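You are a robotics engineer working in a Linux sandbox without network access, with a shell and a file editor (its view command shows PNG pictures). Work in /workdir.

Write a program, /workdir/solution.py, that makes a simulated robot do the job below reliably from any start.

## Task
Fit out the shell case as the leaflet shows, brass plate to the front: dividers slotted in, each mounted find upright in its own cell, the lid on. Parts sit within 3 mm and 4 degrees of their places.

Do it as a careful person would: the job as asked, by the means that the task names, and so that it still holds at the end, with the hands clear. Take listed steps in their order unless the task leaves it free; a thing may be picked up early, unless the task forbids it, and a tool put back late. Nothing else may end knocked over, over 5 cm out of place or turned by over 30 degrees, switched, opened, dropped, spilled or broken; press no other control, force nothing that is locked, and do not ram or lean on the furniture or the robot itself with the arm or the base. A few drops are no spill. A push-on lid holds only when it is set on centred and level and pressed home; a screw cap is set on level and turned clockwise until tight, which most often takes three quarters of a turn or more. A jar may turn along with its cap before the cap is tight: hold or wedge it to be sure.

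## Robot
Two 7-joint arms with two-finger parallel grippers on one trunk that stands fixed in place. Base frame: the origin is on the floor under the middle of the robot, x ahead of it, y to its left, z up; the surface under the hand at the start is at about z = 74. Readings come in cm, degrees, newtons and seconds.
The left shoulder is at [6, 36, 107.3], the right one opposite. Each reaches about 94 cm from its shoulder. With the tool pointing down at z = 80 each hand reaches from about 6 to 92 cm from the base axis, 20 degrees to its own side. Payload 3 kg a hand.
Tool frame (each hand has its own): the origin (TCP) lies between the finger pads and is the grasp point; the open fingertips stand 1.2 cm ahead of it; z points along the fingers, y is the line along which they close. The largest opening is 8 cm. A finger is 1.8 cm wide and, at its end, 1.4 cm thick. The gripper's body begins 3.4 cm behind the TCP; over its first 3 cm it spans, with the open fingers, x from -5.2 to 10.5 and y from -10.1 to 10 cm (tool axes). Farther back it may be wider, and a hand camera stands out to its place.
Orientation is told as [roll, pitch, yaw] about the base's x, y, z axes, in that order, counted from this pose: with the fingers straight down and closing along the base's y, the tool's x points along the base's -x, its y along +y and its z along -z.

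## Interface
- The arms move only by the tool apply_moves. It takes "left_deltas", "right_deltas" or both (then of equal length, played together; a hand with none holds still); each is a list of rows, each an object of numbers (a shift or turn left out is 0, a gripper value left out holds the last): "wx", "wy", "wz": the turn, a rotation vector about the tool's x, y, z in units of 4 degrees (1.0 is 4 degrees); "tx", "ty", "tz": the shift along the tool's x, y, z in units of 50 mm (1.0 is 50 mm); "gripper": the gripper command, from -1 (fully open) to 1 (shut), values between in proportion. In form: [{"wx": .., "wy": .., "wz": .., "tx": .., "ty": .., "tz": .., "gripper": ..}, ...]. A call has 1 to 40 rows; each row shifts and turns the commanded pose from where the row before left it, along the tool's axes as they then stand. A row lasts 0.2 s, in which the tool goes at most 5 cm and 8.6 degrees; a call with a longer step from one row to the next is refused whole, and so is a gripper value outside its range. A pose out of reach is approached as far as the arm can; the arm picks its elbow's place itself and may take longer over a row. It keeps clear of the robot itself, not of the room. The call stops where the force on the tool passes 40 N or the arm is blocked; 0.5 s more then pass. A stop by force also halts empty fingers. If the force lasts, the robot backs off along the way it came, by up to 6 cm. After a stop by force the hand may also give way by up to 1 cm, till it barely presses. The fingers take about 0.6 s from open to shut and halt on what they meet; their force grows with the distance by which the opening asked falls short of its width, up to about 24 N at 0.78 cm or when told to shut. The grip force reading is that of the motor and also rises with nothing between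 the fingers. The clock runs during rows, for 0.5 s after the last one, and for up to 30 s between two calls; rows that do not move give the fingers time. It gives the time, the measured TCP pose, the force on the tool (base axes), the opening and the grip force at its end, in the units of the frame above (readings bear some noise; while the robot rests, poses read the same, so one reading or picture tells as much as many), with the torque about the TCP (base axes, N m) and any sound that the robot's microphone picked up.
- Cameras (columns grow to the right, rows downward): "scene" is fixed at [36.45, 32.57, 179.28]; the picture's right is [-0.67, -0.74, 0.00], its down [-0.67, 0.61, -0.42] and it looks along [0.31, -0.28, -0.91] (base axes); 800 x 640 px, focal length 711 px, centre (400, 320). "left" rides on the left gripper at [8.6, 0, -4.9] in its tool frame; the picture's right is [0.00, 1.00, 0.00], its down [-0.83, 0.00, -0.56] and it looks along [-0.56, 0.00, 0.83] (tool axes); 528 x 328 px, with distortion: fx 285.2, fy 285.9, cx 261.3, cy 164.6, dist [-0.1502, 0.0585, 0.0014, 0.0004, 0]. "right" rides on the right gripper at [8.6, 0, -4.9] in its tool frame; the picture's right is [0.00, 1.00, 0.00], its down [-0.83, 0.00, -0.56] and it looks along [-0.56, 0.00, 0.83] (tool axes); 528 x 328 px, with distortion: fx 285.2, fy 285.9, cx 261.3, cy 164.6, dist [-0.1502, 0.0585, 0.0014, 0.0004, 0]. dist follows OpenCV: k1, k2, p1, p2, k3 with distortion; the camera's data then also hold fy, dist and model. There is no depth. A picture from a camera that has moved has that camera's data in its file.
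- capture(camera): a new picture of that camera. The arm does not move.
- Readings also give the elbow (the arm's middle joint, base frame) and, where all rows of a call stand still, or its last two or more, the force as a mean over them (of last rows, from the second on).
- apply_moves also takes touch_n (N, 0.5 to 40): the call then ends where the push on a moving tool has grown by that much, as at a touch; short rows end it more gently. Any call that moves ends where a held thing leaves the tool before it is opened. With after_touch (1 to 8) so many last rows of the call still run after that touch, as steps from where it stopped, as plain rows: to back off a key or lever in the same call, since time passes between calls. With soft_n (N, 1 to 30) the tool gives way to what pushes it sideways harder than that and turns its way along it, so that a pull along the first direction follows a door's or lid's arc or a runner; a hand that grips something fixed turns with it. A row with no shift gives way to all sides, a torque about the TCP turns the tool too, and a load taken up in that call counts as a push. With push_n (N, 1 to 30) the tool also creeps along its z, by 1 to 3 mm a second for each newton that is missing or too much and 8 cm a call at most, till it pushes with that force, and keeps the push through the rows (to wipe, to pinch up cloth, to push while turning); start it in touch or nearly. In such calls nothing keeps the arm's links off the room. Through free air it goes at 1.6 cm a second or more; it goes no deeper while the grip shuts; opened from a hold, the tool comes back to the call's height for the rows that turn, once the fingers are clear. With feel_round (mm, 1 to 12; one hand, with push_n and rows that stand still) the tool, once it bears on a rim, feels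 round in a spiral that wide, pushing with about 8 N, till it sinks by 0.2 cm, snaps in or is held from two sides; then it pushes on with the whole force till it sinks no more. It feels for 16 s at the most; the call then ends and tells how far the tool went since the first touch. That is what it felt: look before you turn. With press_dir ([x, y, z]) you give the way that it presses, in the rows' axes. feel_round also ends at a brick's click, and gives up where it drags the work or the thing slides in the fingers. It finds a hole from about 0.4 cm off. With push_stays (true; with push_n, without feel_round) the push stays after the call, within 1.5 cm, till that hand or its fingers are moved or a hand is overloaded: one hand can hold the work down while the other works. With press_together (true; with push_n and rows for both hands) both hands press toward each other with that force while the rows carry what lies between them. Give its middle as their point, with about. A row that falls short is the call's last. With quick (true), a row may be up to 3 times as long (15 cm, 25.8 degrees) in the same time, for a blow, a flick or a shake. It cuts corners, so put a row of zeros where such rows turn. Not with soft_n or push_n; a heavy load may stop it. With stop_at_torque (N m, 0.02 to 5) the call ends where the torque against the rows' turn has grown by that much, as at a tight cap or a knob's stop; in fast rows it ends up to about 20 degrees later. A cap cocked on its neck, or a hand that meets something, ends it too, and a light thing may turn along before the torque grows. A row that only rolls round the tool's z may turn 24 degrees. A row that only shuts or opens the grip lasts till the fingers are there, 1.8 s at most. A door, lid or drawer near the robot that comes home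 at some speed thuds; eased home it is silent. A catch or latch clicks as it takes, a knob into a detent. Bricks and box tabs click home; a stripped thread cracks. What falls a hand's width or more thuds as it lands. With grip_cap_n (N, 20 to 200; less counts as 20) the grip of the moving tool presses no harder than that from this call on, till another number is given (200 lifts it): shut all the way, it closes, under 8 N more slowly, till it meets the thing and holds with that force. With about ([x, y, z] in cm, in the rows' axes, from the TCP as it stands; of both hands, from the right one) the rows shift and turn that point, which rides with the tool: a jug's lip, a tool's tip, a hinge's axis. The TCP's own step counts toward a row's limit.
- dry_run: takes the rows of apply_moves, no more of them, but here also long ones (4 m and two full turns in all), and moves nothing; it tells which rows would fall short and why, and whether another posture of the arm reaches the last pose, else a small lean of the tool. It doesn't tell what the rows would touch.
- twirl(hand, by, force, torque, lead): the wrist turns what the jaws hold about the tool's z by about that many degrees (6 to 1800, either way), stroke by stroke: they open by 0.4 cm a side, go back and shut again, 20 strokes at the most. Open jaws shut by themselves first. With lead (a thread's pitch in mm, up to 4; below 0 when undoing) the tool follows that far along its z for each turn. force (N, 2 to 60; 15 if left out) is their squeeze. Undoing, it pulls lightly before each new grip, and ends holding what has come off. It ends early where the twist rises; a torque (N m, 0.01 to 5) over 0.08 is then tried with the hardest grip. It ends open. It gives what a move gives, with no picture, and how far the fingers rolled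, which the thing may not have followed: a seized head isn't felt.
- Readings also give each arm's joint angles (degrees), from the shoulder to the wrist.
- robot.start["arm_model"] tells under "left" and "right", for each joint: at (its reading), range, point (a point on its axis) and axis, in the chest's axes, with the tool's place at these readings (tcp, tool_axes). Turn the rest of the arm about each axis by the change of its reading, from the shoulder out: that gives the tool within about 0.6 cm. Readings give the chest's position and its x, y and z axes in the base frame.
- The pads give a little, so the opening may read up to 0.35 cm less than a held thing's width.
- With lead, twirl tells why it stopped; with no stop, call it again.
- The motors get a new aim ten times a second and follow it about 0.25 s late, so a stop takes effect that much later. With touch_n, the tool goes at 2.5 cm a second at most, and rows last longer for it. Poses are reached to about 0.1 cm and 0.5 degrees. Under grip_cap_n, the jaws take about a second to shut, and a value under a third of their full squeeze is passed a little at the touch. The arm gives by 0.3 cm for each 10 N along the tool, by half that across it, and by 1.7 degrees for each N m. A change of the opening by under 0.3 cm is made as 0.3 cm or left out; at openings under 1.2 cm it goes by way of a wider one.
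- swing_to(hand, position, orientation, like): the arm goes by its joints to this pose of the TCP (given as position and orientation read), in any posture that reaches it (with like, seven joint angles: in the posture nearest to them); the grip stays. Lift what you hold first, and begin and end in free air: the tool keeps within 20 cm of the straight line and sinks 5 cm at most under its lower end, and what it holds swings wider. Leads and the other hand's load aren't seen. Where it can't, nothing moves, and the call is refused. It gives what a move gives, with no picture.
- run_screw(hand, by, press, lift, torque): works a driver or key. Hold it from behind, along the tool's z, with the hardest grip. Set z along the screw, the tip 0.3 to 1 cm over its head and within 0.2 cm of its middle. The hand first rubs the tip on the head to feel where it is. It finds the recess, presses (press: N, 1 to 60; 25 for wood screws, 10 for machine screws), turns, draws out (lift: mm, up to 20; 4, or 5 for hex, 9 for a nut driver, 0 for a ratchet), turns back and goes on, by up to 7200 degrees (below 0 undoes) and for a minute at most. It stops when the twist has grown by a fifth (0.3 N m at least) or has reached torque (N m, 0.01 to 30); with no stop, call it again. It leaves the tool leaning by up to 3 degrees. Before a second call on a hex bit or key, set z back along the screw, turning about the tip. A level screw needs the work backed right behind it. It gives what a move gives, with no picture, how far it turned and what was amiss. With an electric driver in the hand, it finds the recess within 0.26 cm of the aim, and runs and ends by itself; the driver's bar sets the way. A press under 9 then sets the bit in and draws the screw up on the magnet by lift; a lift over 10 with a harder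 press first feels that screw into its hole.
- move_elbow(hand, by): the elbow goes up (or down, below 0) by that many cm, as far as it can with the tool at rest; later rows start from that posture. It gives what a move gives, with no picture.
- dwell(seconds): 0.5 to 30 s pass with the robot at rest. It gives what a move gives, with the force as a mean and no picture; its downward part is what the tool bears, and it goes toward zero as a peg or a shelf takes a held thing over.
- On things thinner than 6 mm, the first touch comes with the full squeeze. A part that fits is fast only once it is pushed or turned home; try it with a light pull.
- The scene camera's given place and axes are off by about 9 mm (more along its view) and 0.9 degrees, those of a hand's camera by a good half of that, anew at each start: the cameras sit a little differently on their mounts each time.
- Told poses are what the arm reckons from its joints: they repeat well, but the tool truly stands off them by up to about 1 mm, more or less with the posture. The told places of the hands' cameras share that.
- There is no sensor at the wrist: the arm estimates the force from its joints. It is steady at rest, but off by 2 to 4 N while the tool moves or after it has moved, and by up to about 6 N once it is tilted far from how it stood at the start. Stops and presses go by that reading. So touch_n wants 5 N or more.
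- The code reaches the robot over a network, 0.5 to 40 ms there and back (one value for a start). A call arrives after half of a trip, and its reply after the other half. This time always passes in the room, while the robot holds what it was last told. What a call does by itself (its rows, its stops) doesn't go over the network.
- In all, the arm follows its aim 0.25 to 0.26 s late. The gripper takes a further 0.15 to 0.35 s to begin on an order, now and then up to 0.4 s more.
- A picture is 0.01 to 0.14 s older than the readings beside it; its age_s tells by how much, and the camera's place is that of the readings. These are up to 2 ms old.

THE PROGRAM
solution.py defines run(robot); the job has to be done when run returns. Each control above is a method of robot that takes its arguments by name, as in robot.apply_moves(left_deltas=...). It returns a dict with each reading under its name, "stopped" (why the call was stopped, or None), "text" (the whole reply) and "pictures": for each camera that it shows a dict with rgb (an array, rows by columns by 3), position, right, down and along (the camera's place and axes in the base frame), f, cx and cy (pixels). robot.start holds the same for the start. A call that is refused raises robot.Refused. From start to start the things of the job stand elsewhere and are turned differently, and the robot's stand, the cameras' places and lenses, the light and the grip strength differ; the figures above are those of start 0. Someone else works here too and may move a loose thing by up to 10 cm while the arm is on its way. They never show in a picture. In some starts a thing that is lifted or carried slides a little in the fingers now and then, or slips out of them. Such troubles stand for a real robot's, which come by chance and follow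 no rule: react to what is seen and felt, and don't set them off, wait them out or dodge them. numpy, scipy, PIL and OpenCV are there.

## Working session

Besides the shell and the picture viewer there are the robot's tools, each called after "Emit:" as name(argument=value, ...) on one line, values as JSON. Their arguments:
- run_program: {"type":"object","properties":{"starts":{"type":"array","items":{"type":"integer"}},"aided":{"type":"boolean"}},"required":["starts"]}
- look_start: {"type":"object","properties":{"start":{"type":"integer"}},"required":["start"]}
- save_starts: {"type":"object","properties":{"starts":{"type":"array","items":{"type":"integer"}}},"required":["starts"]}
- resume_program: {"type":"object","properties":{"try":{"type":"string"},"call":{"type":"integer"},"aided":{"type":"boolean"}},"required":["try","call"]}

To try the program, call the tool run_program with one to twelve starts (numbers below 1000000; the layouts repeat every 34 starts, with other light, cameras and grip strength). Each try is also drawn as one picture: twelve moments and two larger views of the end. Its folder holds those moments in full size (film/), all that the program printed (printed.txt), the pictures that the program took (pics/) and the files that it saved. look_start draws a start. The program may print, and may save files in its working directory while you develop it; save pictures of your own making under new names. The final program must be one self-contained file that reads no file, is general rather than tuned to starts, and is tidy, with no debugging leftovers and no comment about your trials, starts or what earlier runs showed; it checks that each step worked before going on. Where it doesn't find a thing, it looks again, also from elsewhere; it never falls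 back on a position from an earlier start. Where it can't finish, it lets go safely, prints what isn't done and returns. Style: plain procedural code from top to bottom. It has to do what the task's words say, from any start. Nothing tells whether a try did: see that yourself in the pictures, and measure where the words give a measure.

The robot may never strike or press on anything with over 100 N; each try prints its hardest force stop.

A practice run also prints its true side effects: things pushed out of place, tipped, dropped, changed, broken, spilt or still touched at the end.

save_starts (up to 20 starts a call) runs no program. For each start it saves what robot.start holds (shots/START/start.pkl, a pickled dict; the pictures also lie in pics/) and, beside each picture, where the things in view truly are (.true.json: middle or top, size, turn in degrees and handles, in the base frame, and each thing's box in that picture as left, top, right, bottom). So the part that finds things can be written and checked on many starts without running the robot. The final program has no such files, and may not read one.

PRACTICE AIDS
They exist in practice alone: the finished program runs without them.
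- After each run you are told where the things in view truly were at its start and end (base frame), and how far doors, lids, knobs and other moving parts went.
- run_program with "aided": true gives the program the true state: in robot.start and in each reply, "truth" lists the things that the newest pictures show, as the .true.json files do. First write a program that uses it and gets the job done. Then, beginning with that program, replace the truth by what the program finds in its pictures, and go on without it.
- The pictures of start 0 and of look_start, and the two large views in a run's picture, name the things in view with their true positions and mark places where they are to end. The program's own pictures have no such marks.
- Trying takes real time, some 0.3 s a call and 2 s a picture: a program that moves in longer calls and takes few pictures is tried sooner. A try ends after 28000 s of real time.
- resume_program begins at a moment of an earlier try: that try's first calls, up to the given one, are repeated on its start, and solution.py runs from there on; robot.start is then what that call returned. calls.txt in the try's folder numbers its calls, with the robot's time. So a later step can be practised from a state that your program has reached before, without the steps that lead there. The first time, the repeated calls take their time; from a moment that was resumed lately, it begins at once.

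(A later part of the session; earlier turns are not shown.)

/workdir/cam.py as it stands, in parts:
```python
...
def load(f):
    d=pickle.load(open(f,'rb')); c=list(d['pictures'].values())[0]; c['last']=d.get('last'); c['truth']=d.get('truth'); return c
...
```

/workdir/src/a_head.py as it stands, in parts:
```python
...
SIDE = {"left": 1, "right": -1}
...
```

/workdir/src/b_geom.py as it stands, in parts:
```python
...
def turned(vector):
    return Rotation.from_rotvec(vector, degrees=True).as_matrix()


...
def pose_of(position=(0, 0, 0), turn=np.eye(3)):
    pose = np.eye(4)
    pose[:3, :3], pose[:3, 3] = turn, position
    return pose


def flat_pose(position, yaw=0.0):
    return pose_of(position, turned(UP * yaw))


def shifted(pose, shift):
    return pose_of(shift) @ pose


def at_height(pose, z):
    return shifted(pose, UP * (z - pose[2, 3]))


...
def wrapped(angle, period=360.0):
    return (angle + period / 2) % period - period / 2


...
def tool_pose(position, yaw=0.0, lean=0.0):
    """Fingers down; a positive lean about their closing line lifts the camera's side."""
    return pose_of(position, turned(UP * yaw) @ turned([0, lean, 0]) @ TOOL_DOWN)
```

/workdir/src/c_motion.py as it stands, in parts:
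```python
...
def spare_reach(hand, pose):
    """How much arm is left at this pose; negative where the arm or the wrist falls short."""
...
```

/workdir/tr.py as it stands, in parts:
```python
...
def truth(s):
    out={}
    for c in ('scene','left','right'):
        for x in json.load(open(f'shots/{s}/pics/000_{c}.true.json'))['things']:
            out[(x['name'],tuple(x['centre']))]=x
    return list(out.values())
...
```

View /workdir/start0/pics/000_scene.png

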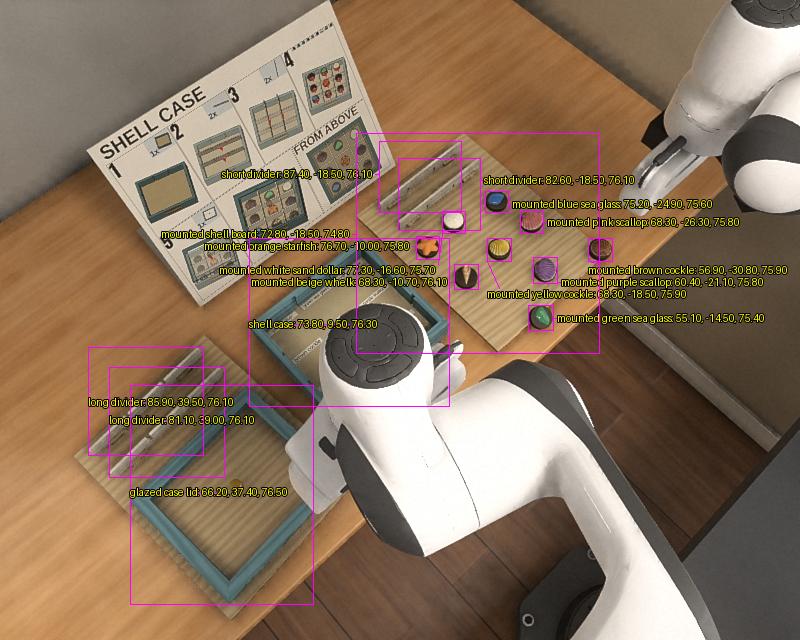

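```bash
cd /workdir; cat e3.py; cat e8.py; cat runs/006_start0/printed.txt | cut -c1-200 | head -150
```

```text
def park(h): move(h, at_height(world["aim"][h], max(92,world["aim"][h][2,3])), tool_pose([42, SIDE[h]*40, 100]))
def see_case(h, yaw=0):
    move(h, at_height(world["aim"][h], max(84,world["aim"][h][2,3])), reachable_look(h, world["case"][:3,3]+[-1,0,2], 24, yaw, 12), rest=3)
    v = look(h); c, s, d = fit_outline([v], world["case"], case_outline, ON_TABLE, (20,12,6,3,2)); world["case"] = c; print("case", v["n"], ps(c), round(s,2), d); return v
def insert(h, goal, hold, end, L):
    # goal: seated divider pose, hold: tool in divider frame, end: +1/-1 the end that goes in first
    def P(z, tilt, along):
        piv = pose_of([0, end*L/2, 0])
        return goal @ pose_of([0, end*along, z]) @ piv @ pose_of((0,0,0), turned([-end*tilt,0,0])) @ inverse(piv) @ hold
    move(h, P(4.2, 2, -0.15), step=2.5); settle(h, P(4.2,2,-0.15)); st(h,"above"); v=look(h)
    print(move(h, P(2.8, 2, -0.15), step=0.2, touch_n=6)); st(h,"end in")
    print(move(h, P(2.8, 2, 0.12), step=0.05)); st(h,"pushed")
    print(move(h, P(2.7, 0, 0.15), step=0.1, turn=0.3, touch_n=6)); st(h,"level"); look(h); pt("divider")
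    print(move(h, P(-0.1, 0, 0.10), step=0.15, touch_n=7)); st(h,"down"); print("   goal", ps(P(0,0,0)))
    if tool_now(h)[2,3] > P(0,0,0)[2,3]+0.3:
        z = tool_now(h)[2,3]-P(0,0,0)[2,3]
        for a in (0.0,0.2,-0.1,0.3,-0.2):
            move(h, P(z-0.2,0,a), step=0.03); st(h,"wiggle")
        print(move(h, P(-0.1, 0, 0.0), step=0.15, touch_n=7)); st(h,"down")
    set_gap(h, 1.6); st(h,"open")
    see_case(h); pt("divider"); pt("case")
def run(robot):
    begin(robot); T = robot.start["truth"]
    world["case"] = flat_pose([73.3, 9.0, 74], 1)
    for h in SIDE: park(h)
    for h in ("right","left"):
        print(h, calibrate(h), world["mount"][h], ps(world["case"]))
        if h=="right": park(h)
    h="left"; see_case(h)
    for t, x in zip(sorted(truths("long div", T), key=lambda t:t["centre"][0]), (3.1,-3.1)):
        D = flat_pose(t["centre"][:2]+[74.8], t["yaw"]+90)
        hold = tool_pose([0, 3.2 if x>0 else 0, 2.8], -90)
        G = D @ hold
        for lean in np.arange(0,20,1.0):
            G = D @ pose_of(hold[:3,3]) @ pose_of((0,0,0), turned([0,-lean,0])@hold[:3,:3])
            if spare_reach(h, at_height(G,81))>0.6: break
        print("lean", lean, spare_reach(h,G))
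        set_gap(h,2.4); move(h, at_height(G,88), at_height(G,81), rest=3); look(h); move(h, G, step=1); settle(h,G); st(h,"at"); look(h)
        set_gap(h,0); st(h,"shut"); look(h); pt("long"); pt("board")
        move(h, at_height(world["aim"][h],79), step=0.3); st(h,"lift"); look(h); pt("long"); pt("board")
        move(h, at_height(world["aim"][h],82.3), step=1)
        goal = world["case"] @ flat_pose([x,0,1.2])
        print("reach", spare_reach(h, goal@hold))
        move(h, at_height(goal@hold,82.8), step=2.5)
        insert(h, goal, hold, 1, 21.3)
    park(h); h="right"; see_case(h)
    for t, y in zip(sorted(truths("short div", T), key=lambda t:t["centre"][0]), (3.5,-3.5)):
        D = flat_pose(t["centre"][:2]+[74.8], t["yaw"]+90)
        hold = tool_pose([0, -5.0 if y>0 else -1.7, 2.8], 90)
        for lean in np.arange(0,20,1.0):
            G = D @ pose_of(hold[:3,3]) @ pose_of((0,0,0), turned([0,-lean,0])@hold[:3,:3])
            if spare_reach(h, at_height(G,81))>0.6: break
        print("lean", lean, spare_reach(h,G))
        set_gap(h,2.4); move(h, at_height(G,88), at_height(G,81), rest=3); look(h); move(h, G, step=1); settle(h,G); st(h,"at"); look(h)
        set_gap(h,0); st(h,"shut"); look(h); pt("short"); pt("board")
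        move(h, at_height(world["aim"][h],79), step=0.3); st(h,"lift"); look(h); pt("short"); pt("board")
        move(h, at_height(world["aim"][h],82.3), step=1)
        goal = world["case"] @ flat_pose([0,y,1.2],-90)
        print("reach", spare_reach(h, goal@hold))
        move(h, at_height(goal@hold,82.8), step=2.5)
        insert(h, goal, hold, -1, 18.9)
    park(h)
def run(robot):
    begin(robot, STATE); h="right"
    _p=print; globals()["print"]=lambda *a:0
    for name,spot in (("yellow cockle",(-3.5,-4)),("green sea glass",(2,-2))):
        pose = locate_find(name)
        hold=max([find_hold(y) for y in range(-90,91,15)],key=lambda H:min(room_round(pose@H,name),0.6)-abs(tool_angles(h,pose@H)[1])/1000)
        hold=take_find(h,name,pose,hold); goal=world["case"]@flat_pose((*spot,1.2),yaw_of(pose)); set_find_down(h,hold,[goal])
        set_gap(h,8); v=look_from_above(h,goal[:3,3]); P = world["aim"][h].copy(); pose,_=fit_find(v,name,goal)
        for grip,drop,op in ((1.75,0,4.0),(1.75,1.15,4.0),(2.0,0.8,4.0),(2.0,0.8,3.86),(2.1,0.65,4.0)):
            out=[]
            for k in range(9 if drop else 3):
                yaw0 = tool_angles(h,P)[1]
                G=tool_pose([*pose[:2,3],75.2+grip],yaw0+(k%3-1)*25)
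                set_gap(h, FIND_GAP); move(h, shifted(G,3*UP), G, step=1, rest=2); settle(h,G,tries=1)
                gap=set_gap(h,0); A=tool_now(h)
                back=(goal[:3,3]-pose[:3,3])*(1,1,0)
                move(h, shifted(world["aim"][h],drop*UP+back*(drop>0)), step=0.4, rest=2)
                B=tool_now(h)
                set_gap(h, op); move(h, shifted(G,4*UP), step=1, rest=0); set_gap(h,6); move(h,P,rest=3)
                exp=B@inverse(A)@flat_pose([*A[:2,3],75.2],yaw_of(pose))
                v=look(h); new,share = fit_find(v, name, flat_pose([*exp[:2,3],75.2],yaw_of(pose)))
                d = G[:3,:3].T @ (new[:3,3]-exp[:3,3])
                out.append("%.0f,%.0f,%.1f%s"%(d[0]*100,d[1]*100,wrapped(yaw_of(new)-yaw_of(exp)),"" if share>0.6 else "?%d"%v["n"]))
                if share<0.5: break
                pose=flat_pose([*new[:2,3],75.2],yaw_of(new))
            _p(name[:5],grip,drop,op," ".join(out))
        if "yellow" in name:
            hold=take_find(h,name,pose,find_hold(tool_angles(h,P)[1]-yaw_of(pose))); set_find_down(h,hold,[world["case"]@flat_pose((-4,6,1.2),yaw_of(pose))])
right 0.9836266884977487 [-0.07 -0.05 -0.06 -0.16  0.23 -0.25] [73.77 9.44 74.00 | y 0.15 t 0.00 0.00]
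left 0.985453034081463 [-0.1   0.26  0.21  0.11 -0.12 -0.12] [73.73 9.45 74.01 | y 0.17 t 0.00 0.00]
case 11 [73.72 9.46 74.01 | y 0.12 t 0.00 0.00] 1.0 [0.   0.   0.06 0.01 0.01 0.  ]
lean 0.0 5.070514913745953
at left t=49 [80.78 42.15 77.62 | y -83.80 t -0.02 0.20] F [-0.5, -0.6, 0.5] gap 2.4 0.1  
shut left t=51 [80.78 42.15 77.63 | y -83.80 t 0.08 0.21] F [-0.5, -0.6, 0.5] gap 0.35 24.2  
    T long divider [81.1, 39.0, 76.1] -84.0 0
    T long divider [85.9, 39.5, 76.1] -84.0 0
    T case lid board [71.4, 38.0, 74.8] -84.0 0
lift left t=52 [80.80 42.13 79.01 | y -83.80 t 0.08 0.21] F [-1.5, -1.1, -2.4] gap 0.35 23.6  
    T long divider [81.1, 39.0, 77.5] -84.0 0
    T long divider [85.9, 39.5, 76.1] -84.0 0
    T case lid board [71.4, 38.0, 74.8] -84.0 0
reach 5.582992621577205
above left t=62 [76.82 12.58 82.45 | y -89.90 t -2.10 0.10] F [0.0, -0.1, 0.2] gap 0.35 23.9  
True
end in left t=64 [76.85 12.57 81.03 | y -89.90 t -2.10 0.10] F [0.0, 0.1, 0.8] gap 0.35 23.7  
True
pushed left t=66 [76.85 12.82 81.06 | y -89.90 t -2.10 0.10] F [0.2, -0.7, 0.2] gap 0.35 23.7  
True
level left t=68 [76.86 12.77 80.67 | y -90.00 t -0.10 -0.00] F [0.8, -0.6, 0.5] gap 0.35 23.7  
    T long divider [76.9, 9.6, 79.1] -90.0 0
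    T short divider [82.6, -18.5, 76.1] -90.0 0
    T long divider [85.9, 39.5, 76.1] -84.0 0
    T short divider [87.4, -18.5, 76.1] -90.0 0
True
down left t=73 [76.88 12.75 78.03 | y -90.00 t -0.10 -0.00] F [-1.1, -0.1, 4.6] gap 0.35 23.9  
   goal [76.81 12.67 78.01 | y 90.12 t -0.00 0.00]
open left t=75 [76.88 12.75 78.03 | y -90.00 t -0.10 -0.00] F [0.3, -0.5, 0.7] gap 1.56 0.0  
case 18 [73.72 9.45 74.01 | y 0.18 t 0.00 0.00] 0.98 [0.   0.   0.06 0.01 0.01 0.  ]
    T long divider [76.9, 9.6, 76.5] -90.0 0
    T short divider [82.6, -18.5, 76.1] -90.0 0
    T long divider [85.9, 39.5, 76.1] -84.0 0
    T short divider [87.4, -18.5, 76.1] -90.0 0
    T glazed case lid [66.2, 37.4, 76.5] -84.0 0
    T shell case [73.8, 9.5, 76.3] -90.0 0
lean 1.0 0.4931390825217079
at left t=89 [85.89 39.51 77.56 | y -84.00 t 0.10 -0.99] F [0.5, -0.5, 0.9] gap 2.35 0.0  
shut left t=90 [85.89 39.51 77.56 | y -84.00 t 0.10 -0.99] F [0.4, -0.6, 0.9] gap 0.33 23.6  
    T long divider [76.9, 9.6, 76.5] -90.0 0
    T long divider [85.9, 39.5, 76.1] -84.0 0
    T case lid board [71.4, 38.0, 74.8] -84.0 0
lift left t=92 [85.91 39.54 78.94 | y -84.00 t 0.10 -0.99] F [0.4, -0.5, -0.3] gap 0.33 24.4  
    T long divider [76.9, 9.6, 76.5] -90.0 0
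    T long divider [85.9, 39.5, 77.5] -84.0 0
    T case lid board [71.4, 38.0, 74.8] -84.0 0
reach 10.237308372709151
above left t=100 [70.64 9.41 82.60 | y -89.80 t -2.10 -0.01] F [-0.1, -1.4, 0.4] gap 0.33 24.0  
True
end in left t=102 [70.74 9.35 81.04 | y -89.80 t -2.10 -0.01] F [-0.1, -1.7, 0.2] gap 0.33 24.6  
True
pushed left t=104 [70.74 9.63 81.04 | y -89.70 t -2.10 -0.01] F [-0.2, -1.6, -0.5] gap 0.33 23.8  
True
level left t=106 [70.73 9.56 80.59 | y -89.80 t -0.00 0.10] F [-0.1, -0.8, 0.5] gap 0.33 24.1  
    T long divider [76.9, 9.6, 76.5] -90.0 0
    T short divider [82.6, -18.5, 76.1] -90.0 0
    T long divider [70.7, 9.5, 79.1] -90.0 0
    T short divider [87.4, -18.5, 76.1] -90.0 0
True
down left t=111 [70.75 9.52 77.94 | y -89.80 t 0.00 0.00] F [-3.0, 0.5, 5.0] gap 0.33 24.0  
   goal [70.62 9.44 78.01 | y 90.18 t -0.00 0.00]
open left t=113 [70.74 9.52 77.94 | y -89.80 t -0.00 0.10] F [-1.3, -0.1, 1.2] gap 1.63 0.1  
case 25 [73.69 9.46 74.01 | y 0.15 t 0.00 0.00] 0.97 [0.   0.   0.06 0.01 0.01 0.  ]
    T long divider [76.9, 9.6, 76.5] -90.0 0
    T short divider [82.6, -18.5, 76.1] -90.0 0
    T long divider [70.7, 9.5, 76.5] -90.0 0
    T short divider [87.4, -18.5, 76.1] -90.0 0
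    T glazed case lid [66.2, 37.4, 76.5] -84.0 0
    T shell case [73.8, 9.5, 76.3] -90.0 0
case 26 [73.75 9.47 74.01 | y 0.23 t 0.00 0.00] 0.92 [0.   0.   0.06 0.01 0.01 0.  ]
lean 0.0 2.500738148340176
at right t=136 [82.63 -23.54 77.57 | y 90.00 t -0.10 -0.10] F [1.6, -0.6, 0.7] gap 2.38 0.1  
shut right t=137 [82.56 -23.45 77.57 | y 90.00 t -0.10 -0.10] F [1.5, -0.6, 1.2] gap 0.33 23.7  
    T short divider [82.6, -18.5, 76.1] -90.0 1
    T short divider [87.4, -18.5, 76.1] -90.0 0
    T mounted shell board [72.8, -18.5, 74.8] -90.0 0
lift right t=139 [82.55 -23.54 78.91 | y 90.00 t -0.10 -0.10] F [0.9, -0.2, 0.4] gap 0.33 24.2  
    T short divider [82.6, -18.6, 77.4] -90.0 1
    T short divider [87.4, -18.5, 76.1] -90.0 0
    T mounted shell board [72.8, -18.5, 74.8] -90.0 0
reach 0.6070306114023793
above right t=149 [68.72 12.96 82.38 | y 0.50 t 0.12 -1.80] F [0.9, -1.8, 0.9] gap 0.33 23.1  
True
end in right t=151 [68.80 12.91 80.96 | y 0.30 t 0.21 -1.70] F [0.4, 1.2, 2.6] gap 0.33 24.3  
True
pushed right t=153 [68.71 12.83 80.98 | y 0.20 t 0.11 -2.00] F [3.8, 1.0, 2.8] gap 0.33 23.8  
True
level right t=156 [68.70 12.84 80.80 | y 0.20 t 0.00 -0.10] F [5.4, -0.3, 3.2] gap 0.33 24.3  
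    T long divider [76.8, 9.5, 76.5] -90.0 0
    T short divider [73.7, 12.9, 79.3] -180.0 1
    T long divider [70.7, 9.4, 76.5] -90.0 0
    T short divider [87.4, -18.5, 76.1] -90.0 0
True
down right t=160 [68.66 12.85 77.96 | y 0.20 t -0.00 0.10] F [1.0, -1.2, 4.6] gap 0.33 24.1  
   goal [68.73 12.95 78.01 | y -179.77 t -0.00 0.00]
open right t=161 [68.67 12.84 77.77 | y 0.20 t -0.00 0.10] F [1.0, -0.9, 1.3] gap 1.63 0.1  
case 33 [73.59 9.37 74.01 | y 0.72 t 0.00 0.00] 0.89 [0.   0.   0.06 0.01 0.01 0.  ]
    T long divider [76.7, 9.5, 76.5] -89.0 0
    T short divider [73.6, 12.9, 76.5] -180.0 0
    T long divider [70.6, 9.4, 76.5] -89.0 0
    T short divider [87.4, -18.5, 76.1] -90.0 0
    T glazed case lid [66.2, 37.4, 76.5] -84.0 0
    T shell case [73.7, 9.5, 76.3] -89.0 0
lean 10.0 0.3566130838423618
at right t=175 [87.40 -20.17 77.59 | y 89.79 t 0.07 -9.70] F [1.4, -1.3, 0.7] gap 2.42 0.1  
shut right t=176 [87.35 -20.20 77.57 | y 89.89 t 0.08 -9.50] F [2.9, -1.6, 1.0] gap 0.33 24.3  
    T short divider [73.6, 12.9, 76.5] -180.0 0
    T short divider [87.5, -18.5, 76.1] -90.0 7
    T mounted shell board [73.0, -18.5, 74.8] -90.0 0
lift right t=178 [87.35 -20.16 78.90 | y 89.90 t -0.02 -9.80] F [0.9, -2.6, 0.4] gap 0.33 24.6  
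    T short divider [73.6, 12.9, 76.5] -180.0 0
    T short divider [87.6, -18.5, 77.5] -90.0 9
    T mounted shell board [73.1, -18.5, 74.8] -90.0 0
reach 2.0772161140364602
above right t=186 [72.00 5.86 82.46 | y 0.80 t -0.07 -2.00] F [2.0, -0.6, 0.6] gap 0.33 23.8  
True
end in right t=188 [71.95 5.80 80.99 | y 0.50 t 0.02 -1.90] F [1.3, 1.2, 3.3] gap 0.33 23.5  
True
pushed right t=190 [71.88 5.76 81.01 | y 0.50 t 0.02 -2.30] F [3.9, 0.8, 1.3] gap 0.33 24.0  
True
level right t=192 [71.87 5.76 80.79 | y 0.40 t -0.10 -0.50] F [3.0, -0.3, 6.2] gap 0.33 24.0  
    T long divider [76.7, 9.5, 76.5] -89.0 0
    T short divider [73.5, 12.9, 76.5] -179.0 0
    T long divider [70.5, 9.3, 76.5] -89.0 0
    T short divider [73.5, 5.8, 79.4] -180.0 3
False
down right t=194 [71.87 5.76 80.28 | y 0.40 t 0.00 -0.30] F [1.2, -0.6, 2.4] gap 0.33 24.2 stopped in row 8 (right hand): the force on the tool changed 
   goal [71.93 5.85 78.01 | y -179.28 t -0.00 0.00]
wiggle right t=196 [71.88 5.81 80.00 | y 0.90 t -0.01 0.50] F [1.4, -0.7, 2.9] gap 0.33 24.6  
wiggle right t=199 [71.77 5.79 80.07 | y 0.80 t -0.00 0.30] F [4.7, -0.6, 2.3] gap 0.33 24.0  
wiggle right t=202 [71.94 5.87 80.08 | y 0.90 t -0.01 0.40] F [-1.0, -2.4, 1.9] gap 0.33 23.7  
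wiggle right t=205 [71.69 5.80 80.13 | y 0.80 t -0.00 0.30] F [5.1, -1.1, 2.6] gap 0.33 23.4  
wiggle right t=209 [71.99 5.85 80.03 | y 1.00 t -0.11 0.50] F [-3.3, -1.9, 2.2] gap 0.33 24.1  
False
down right t=211 [72.00 5.88 79.96 | y 1.00 t -0.01 0.40] F [-0.7, -1.4, 1.6] gap 0.33 23.5 stopped in row 5 (right hand): the force on the tool changed 
open right t=212 [72.06 5.80 79.95 | y 1.00 t -0.01 0.40] F [0.1, -1.1, 2.0] gap 1.63 0.0  
case 40 [73.63 9.30 74.01 | y 1.23 t 0.00 0.00] 0.88 [0.   0.   0.06 0.01 0.01 0.  ]
    T long divider [76.8, 9.4, 76.5] -89.0 0
    T short divider [73.6, 12.8, 76.5] -179.0 0
    T long divider [70.6, 9.3, 76.5] -89.0 0
    T short divider [73.7, 5.9, 78.7] -179.0 5
    T glazed case lid [66.2, 37.4, 76.5] -84.0 0
    T shell case [73.7, 9.4, 76.3] -89.0 0
```

```bash
cd /workdir; ls runs/006_start0 | head -60; ls runs/006_start0/pics | head -100 | tr '\n' ' '; cat tr.py | head -30; cat data.py
```

```text
calls.txt
film
film.png
pics
printed.txt
solution.py
v001.pkl
v002.pkl
v003.pkl
v004.pkl
v005.pkl
v006.pkl
v007.pkl
v008.pkl
v009.pkl
v010.pkl
v011.pkl
v012.pkl
v013.pkl
v014.pkl
v015.pkl
v016.pkl
v017.pkl
v018.pkl
v019.pkl
v020.pkl
v021.pkl
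v022.pkl
v023.pkl
v024.pkl
v025.pkl
v026.pkl
v027.pkl
v028.pkl
v029.pkl
v030.pkl
v031.pkl
v032.pkl
v033.pkl
v034.pkl
v035.pkl
v036.pkl
v037.pkl
v038.pkl
v039.pkl
v040.pkl
000_left.json 000_left.png 000_right.json 000_right.png 000_scene.json 000_scene.png 005_right.json 005_right.png 007_right.json 007_right.png 009_right.json 009_right.png 012_right.json 012_right.png 014_right.json 014_right.png 018_left.json 018_left.png 021_left.json 021_left.png 023_left.json 023_left.png 026_left.json 026_left.png 028_left.json 028_left.png 031_left.json 031_left.png 035_left.json 035_left.png 037_left.json 037_left.png 039_left.json 039_left.png 041_left.json 041_left.png 051_left.json 051_left.png 056_left.json 056_left.png 062_left.json 062_left.png 066_left.json 066_left.png 071_left.json 071_left.png 074_left.json 074_left.png 076_left.json 076_left.png 083_left.json 083_left.png 088_left.json 088_left.png 094_left.json 094_left.png 098_right.json 098_right.png 101_right.json 101_right.png 108_right.json 108_right.png 110_right.json 110_right.png 113_right.json 113_right.png 122_right.json 122_right.png 127_right.json 127_right.png 131_right.json 131_right.png 135_right.json 135_right.png 142_right.json 142_right.png 144_right.json 144_right.png 146_right.json 146_right.png 153_right.json 153_right.png 157_right.json 157_right.png 169_right.json 169_right.png import json,pickle,numpy as np
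def truth(s):
    out={}
    for c in ('scene','left','right'):
        for x in json.load(open(f'shots/{s}/pics/000_{c}.true.json'))['things']:
            out[(x['name'],tuple(x['centre']))]=x
    return list(out.values())
def start(s): return pickle.load(open(f'shots/{s}/start.pkl','rb'))
"""offline access to recorded views, white-balanced and with final calibration"""
from dv import *
import dv, tr
FELT=np.array([170,157,122.])
RUNS=['runs/010_start16','runs/011_start1','runs/011_start8','runs/011_start64']
NAMES=["pink scallop","green sea glass","white sand dollar","brown cockle","orange starfish","purple scallop","blue sea glass","beige whelk","yellow cockle"]
_g={}
def gain_of(v,case):
    col,seen=top_view(v,plane_points(shifted(case,UP*1.2),(6,7),0.3)); g=FELT/np.median(col[seen],0); return (g/g.mean()).astype(np.float32)
def getw(r,n):
    if r not in _g:
        N=len(glob.glob(r+'/v*.pkl')); getv(r,N); case=world['case']; mount=dict(world['mount']); g={}
        for k in range(1,N+1):
            v=getv(r,k)
            if v['camera'] not in g:
                v['pose']=nudged(v['told'],mount[v['camera']]); c=case if v['camera']!='scene' else spot_frames(v)['case']
                g[v['camera']]=gain_of(v,c)
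        _g[r]=g
    v=getv(r,n); v['image']=v['image']*_g[r][v['camera']]; return v
def views(prefix,runs=RUNS):
    for r in runs:
        for n in range(1,len(glob.glob(r+'/v*.pkl'))+1):
            getv(r,n)
            if prefix in world['tag']: yield r,n,getw(r,n)
def true_find(name,T=None):
    t=[x for x in (T or world['truth']) if name in x['name']]
    return t[0] if t else None
def find_pose(t): return flat_pose(t['centre'][:2]+[t['centre'][2]-t['size'][2]/2],t['yaw']+90)
def shot(s):
    world.update(mount={c: np.zeros(6) for c in ("left", "right", "scene")}, gains={c: np.ones(3, np.float32) for c in ("left", "right", "scene")})
    v=view_of(tr.start(s)['pictures']['scene'],'scene'); T=tr.truth(s); f=spot_frames(v)
    S=sorted([t for t in T if 'short' in t['name']],key=lambda t:t['centre'][0])
    if 'case' not in f: return None,T
    c,sh,_=fit_outline([v],f['case'],case_outline,(0,0,3,2,2,0),(10,6,3,2))
    t=[x for x in T if x['name']=='shell case']
    if sh<0.6 or not t: return None,T
    if sh>0.85: v['image']*=gain_of(v,c)
    v['told']=v['pose']=flat_pose(t[0]['centre'][:2]+[74],0)@inverse(c)@v['pose']
    return v,T
```

```bash
cd /workdir; python3 - <<'E'
import cv2,glob,numpy as np,pickle
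ims=[]
for n in (12,15,16,17,27,30,31,32,33,38,39,40):
    d=pickle.load(open('runs/006_start0/v%03d.pkl'%n,'rb')); im=d['picture']['rgb'][:,:,::-1].copy(); cv2.putText(im,str(n),(4,16),0,0.55,(0,255,255),2); ims.append(im)
cv2.imwrite('v/a.png',np.vstack([np.hstack(ims[i:i+3]) for i in range(0,12,3)]))
E
```

```text
(no output)
```

View /workdir/v/a.png

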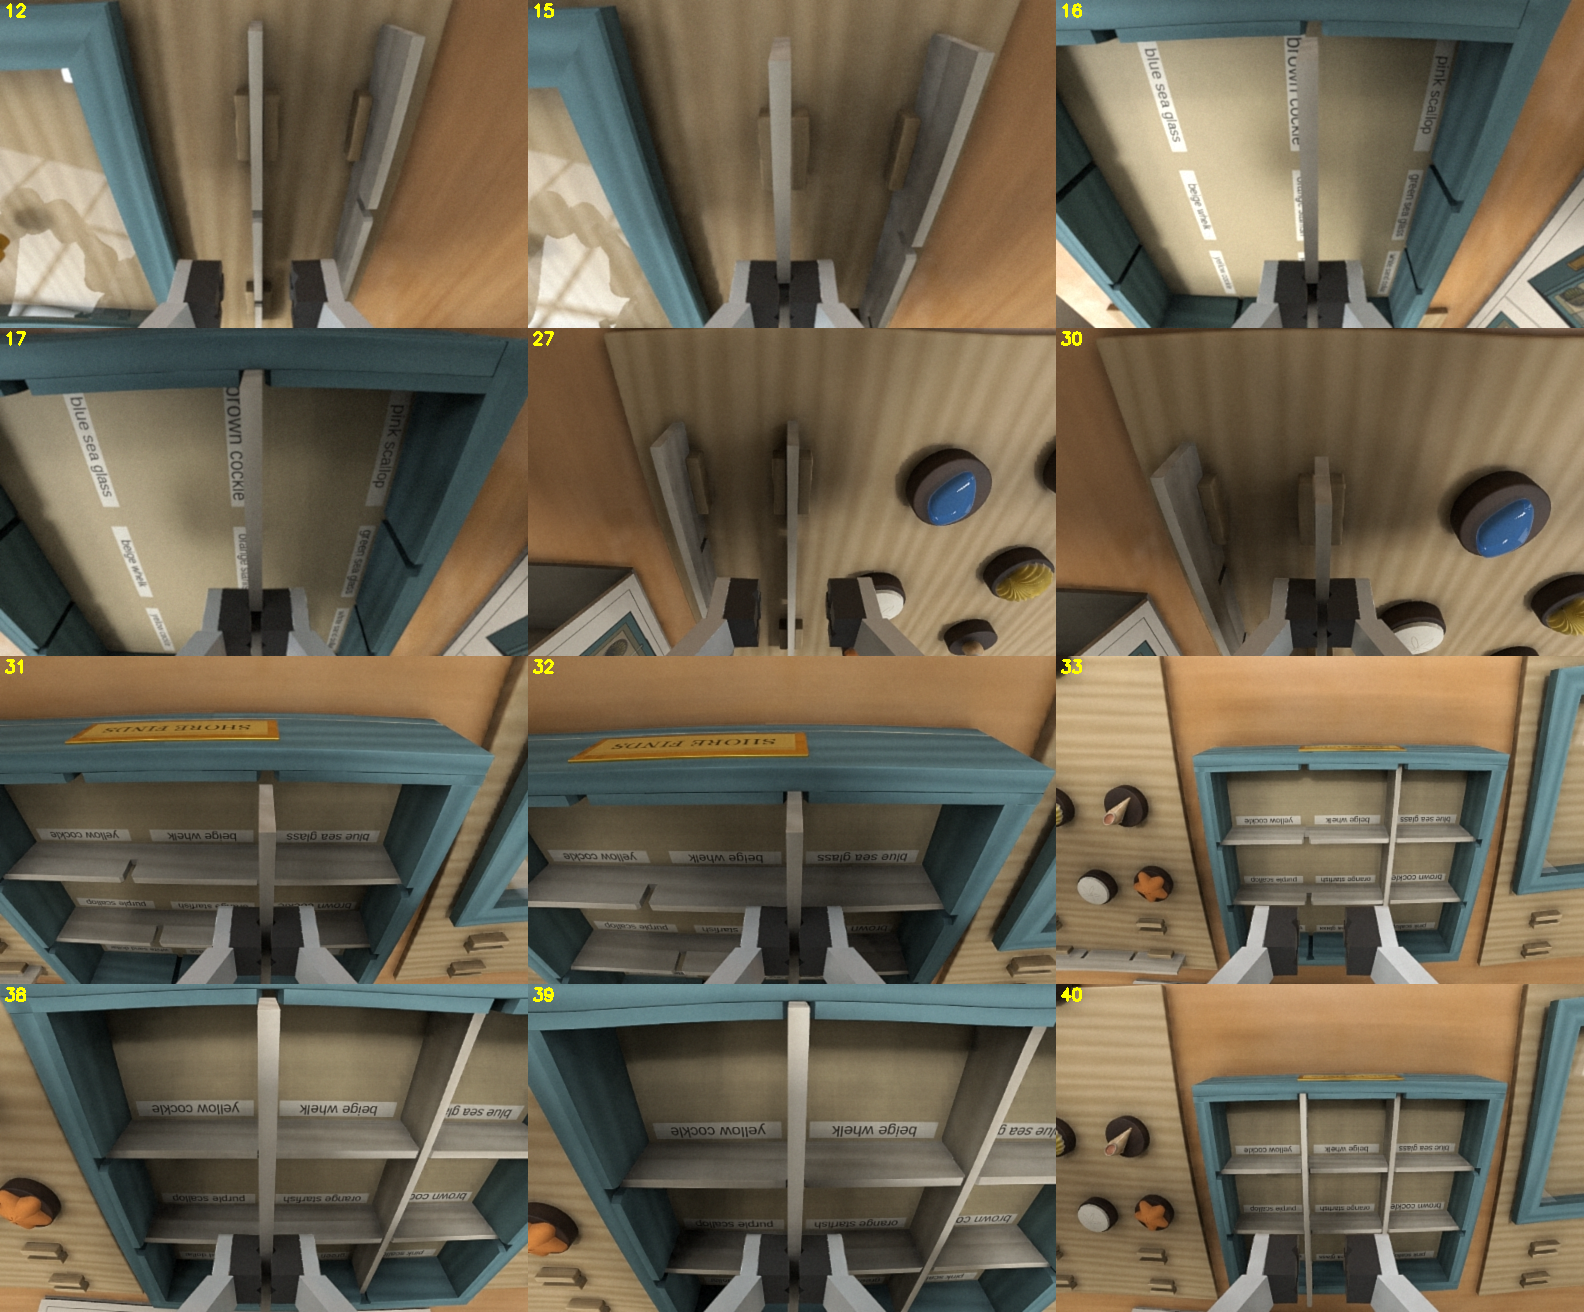

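```bash
cd /workdir; cat > t18.py <<'E'
from dv import *
import tr
for s in range(34):
    T=tr.truth(s); c=[t for t in T if t['name']=='shell case']
    out="%2d case %s"%(s,(c[0]['centre'][:2],round(wrapped(c[0]['yaw']+90))) if c else None)
    for kind,off in (("long",2.7),("short",1.5)):
        D=sorted([t for t in T if kind+' div' in t['name']],key=lambda t:t['centre'][0])
        if len(D)<2: out+=" | %s ?"%kind; continue
        t=D[-1]; P=flat_pose(t['centre'][:2]+[74.8],t['yaw']+90)
        res=[]
        for h in SIDE:
            for flip in (0,180):
                def need(lean):
                    for d in np.arange(0,25,0.5):
                        H=flat_pose((0,0,0),flip)@tool_pose([0,-off,2.2],90)
                        Q=shifted(P,-d*P[:3,0])
                        G=Q@pose_of(H[:3,3],turned([0,-lean,0])@H[:3,:3])
                        if min(spare_reach(h,G),spare_reach(h,at_height(G,81)))>0.6: return d
                    return 99
                res.append((need(0),need(4),h[0],flip))
        out+=" | %s %s y%d "%(kind,t['centre'][:2],wrapped(t['yaw']+90))+" ".join("%s%d:%.1f/%.1f"%(r[2],r[3],r[0],r[1]) for r in sorted(res)[:2])
    L=[t for t in T if 'glazed' in t['name']]
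    if L: out+=" | lid %s %d"%(L[0]['centre'][:2],wrapped(L[0]['yaw']+90,180))
    print(out)
E
python3 t18.py
```

```text
 0 case ([73.8, 9.5], 0) | long [85.9, 39.5] y6 l180:0.5/0.0 l0:1.0/0.0 | short [87.4, -18.5] y0 r0:4.0/2.5 l180:22.5/21.0 | lid [66.2, 37.4] 6
 1 case None | long [90.2, 34.6] y4 l180:5.0/3.5 l0:5.5/4.0 | short [91.5, -25.7] y-3 r0:7.0/5.5 r180:7.5/6.0 | lid [70.5, 33.3] 4
 2 case ([73.8, 14.5], 0) | long [85.8, 45.3] y5 l0:1.0/0.0 l180:1.5/0.0 | short [87.4, -13.5] y0 r0:5.0/3.5 l180:18.5/17.0 | lid [66.1, 43.5] 5
 3 case ([73.8, -5.5], 0) | long [86.5, 23.1] y3 l180:2.0/0.5 r0:24.0/22.5 | short [87.4, -33.5] y0 r0:2.0/1.0 r180:2.5/1.0 | lid [66.7, 22.0] 3
 4 case ([73.8, 4.5], 0) | long [85.4, 35.2] y0 l180:0.0/0.0 l0:0.5/0.0 | short [87.4, -23.5] y0 r0:3.0/1.5 r180:3.5/2.0 | lid [65.8, 32.1] 83
 5 case ([73.8, 4.5], 0) | long [86.5, 31.3] y-1 l180:1.5/0.0 l0:1.5/0.5 | short [87.4, -23.5] y0 r0:3.0/1.5 r180:3.5/2.0 | lid [66.7, 31.5] -1
 6 case None | long [86.0, 34.7] y-1 l0:1.0/0.0 l180:1.0/0.0 | short [87.4, -23.5] y0 r0:3.0/1.5 r180:3.5/2.0 | lid [66.2, 35.1] -1
 7 case ([73.8, 4.5], 0) | long [85.8, 34.0] y0 l0:0.5/0.0 l180:0.5/0.0 | short [85.7, -24.2] y-4 r0:1.0/0.0 l180:99.0/23.5 | lid [66.6, 30.8] 4
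 8 case ([73.8, 4.5], 0) | long [86.4, 33.1] y-3 l0:1.5/0.0 l180:1.5/0.0 | short [87.4, -23.5] y0 r0:3.0/1.5 r180:3.5/2.0 | lid [66.6, 34.1] -3
 9 case ([73.8, -0.5], 0) | long [86.5, 26.8] y-3 l180:1.5/0.5 l0:2.0/0.5 | short [87.4, -28.5] y0 r0:2.5/1.0 r180:2.5/1.5 | lid [65.3, 27.9] 88
10 case ([73.8, -0.5], 0) | long [86.0, 30.2] y-1 l0:1.0/0.0 l180:1.0/0.0 | short [87.4, -28.5] y0 r0:2.5/1.0 r180:2.5/1.5 | lid [66.2, 30.5] -1
11 case None | long [86.3, 28.5] y3 l180:1.0/0.0 l0:2.0/0.5 | short [87.4, -28.5] y0 r0:2.5/1.0 r180:2.5/1.5 | lid [66.5, 25.3] 78
12 case ([78.8, 4.5], 0) | long [90.9, 34.4] y-2 l0:5.5/4.5 l180:6.0/4.5 | short [92.4, -23.5] y0 r0:8.0/6.5 r180:8.5/7.0 | lid [71.1, 35.2] -2
13 case ([73.8, 4.5], 0) | long [84.8, 30.9] y-2 l0:0.0/0.0 l180:0.0/0.0 | short [87.4, -23.5] y0 r0:3.0/1.5 r180:3.5/2.0 | lid [65.0, 31.5] -2
14 case ([73.8, -0.5], 0) | long [86.1, 30.1] y4 l180:1.0/0.0 l0:1.5/0.0 | short [87.4, -28.5] y0 r0:2.5/1.0 r180:2.5/1.5 | lid [64.9, 28.1] -2
15 case ([73.8, 14.5], 0) | long [86.5, 44.8] y1 l0:1.5/0.5 l180:2.0/1.0 | short [87.4, -13.5] y0 r0:5.0/3.5 l180:18.5/17.0 | lid [66.7, 44.6] 1
16 case ([73.8, 4.5], 0) | long [87.2, 34.1] y-1 l180:2.0/0.5 l0:2.0/1.0 | short [87.4, -23.5] y0 r0:3.0/1.5 r180:3.5/2.0 | lid [67.1, 32.2] 74
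17 case ([73.8, 4.5], 0) | long [86.0, 32.5] y2 l180:0.5/0.0 l0:1.0/0.0 | short [86.7, -22.7] y3 r0:2.5/1.0 r180:3.0/1.5 | lid [66.2, 31.7] 2
18 case ([73.8, 9.5], 0) | long [86.2, 37.4] y-2 l0:1.0/0.0 l180:1.0/0.0 | short [87.4, -18.5] y0 r0:4.0/2.5 l180:22.5/21.0 | lid [65.8, 34.8] 86
19 case None | long [85.2, 34.1] y3 l180:0.0/0.0 l0:0.5/0.0 | short [87.4, -23.5] y0 r0:3.0/1.5 r180:3.5/2.0 | lid [65.5, 32.9] 3
20 case ([73.8, 4.5], 0) | long [85.7, 32.3] y-2 l0:0.5/0.0 l180:0.5/0.0 | short [87.4, -23.5] y0 r0:3.0/1.5 r180:3.5/2.0 | lid [66.2, 28.8] 87
21 case ([73.8, 4.5], 0) | long [85.3, 32.1] y-4 l0:0.0/0.0 l180:0.5/0.0 | short [87.4, -23.5] y0 r0:3.0/1.5 r180:3.5/2.0 | lid [65.6, 33.3] -4
22 case ([73.8, 4.5], 0) | long [87.4, 32.5] y0 l180:2.0/1.0 l0:2.5/1.0 | short [87.4, -23.5] y0 r0:3.0/1.5 r180:3.5/2.0 | lid [68.2, 30.8] -13
23 case ([73.8, -0.5], 0) | long [85.0, 28.5] y-2 l180:0.0/0.0 l0:0.5/0.0 | short [87.4, -28.5] y0 r0:2.5/1.0 r180:2.5/1.5 | lid [67.3, 27.5] -6
24 case ([73.8, 4.5], 0) | long [85.1, 33.0] y0 l0:0.0/0.0 l180:0.0/0.0 | short [87.4, -23.5] y0 r0:3.0/1.5 r180:3.5/2.0 | lid [64.9, 31.5] 73
25 case ([73.8, 9.5], 0) | long [86.1, 38.3] y0 l0:1.0/0.0 l180:1.0/0.0 | short [87.4, -18.5] y0 r0:4.0/2.5 l180:22.5/21.0 | lid [66.3, 38.2] 0
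26 case ([73.8, 4.5], 0) | long [86.7, 30.6] y-3 l180:1.5/0.5 l0:2.0/0.5 | short [87.4, -23.5] y0 r0:3.0/1.5 r180:3.5/2.0 | lid [66.9, 31.6] -3
27 case ([73.8, 4.5], 0) | long [86.8, 32.7] y1 l180:1.5/0.0 l0:2.0/0.5 | short [87.4, -23.5] y0 r0:3.0/1.5 r180:3.5/2.0 | lid [67.0, 32.6] 1
28 case ([73.8, 4.5], 0) | long [86.3, 30.9] y-5 l0:1.0/0.0 l180:1.5/0.0 | short [87.4, -23.5] y0 r0:3.0/1.5 r180:3.5/2.0 | lid [66.6, 32.6] -5
29 case None | long [86.3, 29.1] y-1 l180:1.5/0.0 l0:1.5/0.5 | short [87.4, -28.5] y0 r0:2.5/1.0 r180:2.5/1.5 | lid [66.5, 29.3] -1
30 case ([73.8, 14.5], 0) | long [85.7, 41.5] y-5 l0:0.5/0.0 l180:1.0/0.0 | short [87.4, -13.5] y0 r0:5.0/3.5 l180:18.5/17.0 | lid [66.0, 43.3] -5
31 case ([73.8, 9.5], 0) | long [85.9, 38.4] y-5 l0:0.5/0.0 l180:1.0/0.0 | short [87.4, -18.5] y0 r0:4.0/2.5 l180:22.5/21.0 | lid [66.1, 40.3] -5
32 case ([78.8, 9.5], 0) | long [90.9, 38.8] y2 l0:6.0/4.5 l180:6.0/4.5 | short [91.8, -18.5] y-1 r0:8.0/7.0 l0:99.0/99.0 | lid [71.1, 38.1] 2
33 case ([73.8, 4.5], 0) | long [86.1, 34.3] y5 l180:0.5/0.0 l0:1.5/0.0 | short [87.4, -23.5] y0 r0:3.0/1.5 r180:3.5/2.0 | lid [66.4, 32.6] 5
```

```bash
cd /workdir; python3 - <<'E'
import cv2,glob,numpy as np,pickle
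ims=[]
for n,x,y in ((16,255,0),(17,255,0),(31,267,85),(32,267,100),(38,267,0),(39,267,0)):
    d=pickle.load(open('runs/006_start0/v%03d.pkl'%n,'rb')); im=d['picture']['rgb'][y:y+100,x-65:x+65,::-1].copy(); im=cv2.resize(im,None,fx=4,fy=4,interpolation=cv2.INTER_CUBIC); im=(255*(im/255.)**0.7).astype(np.uint8); cv2.putText(im,str(n),(4,16),0,0.55,(0,255,255),2); ims.append(im)
cv2.imwrite('v/a.png',np.vstack([np.hstack(ims[i:i+3]) for i in range(0,6,3)]))
E
```

```text
(no output)
```

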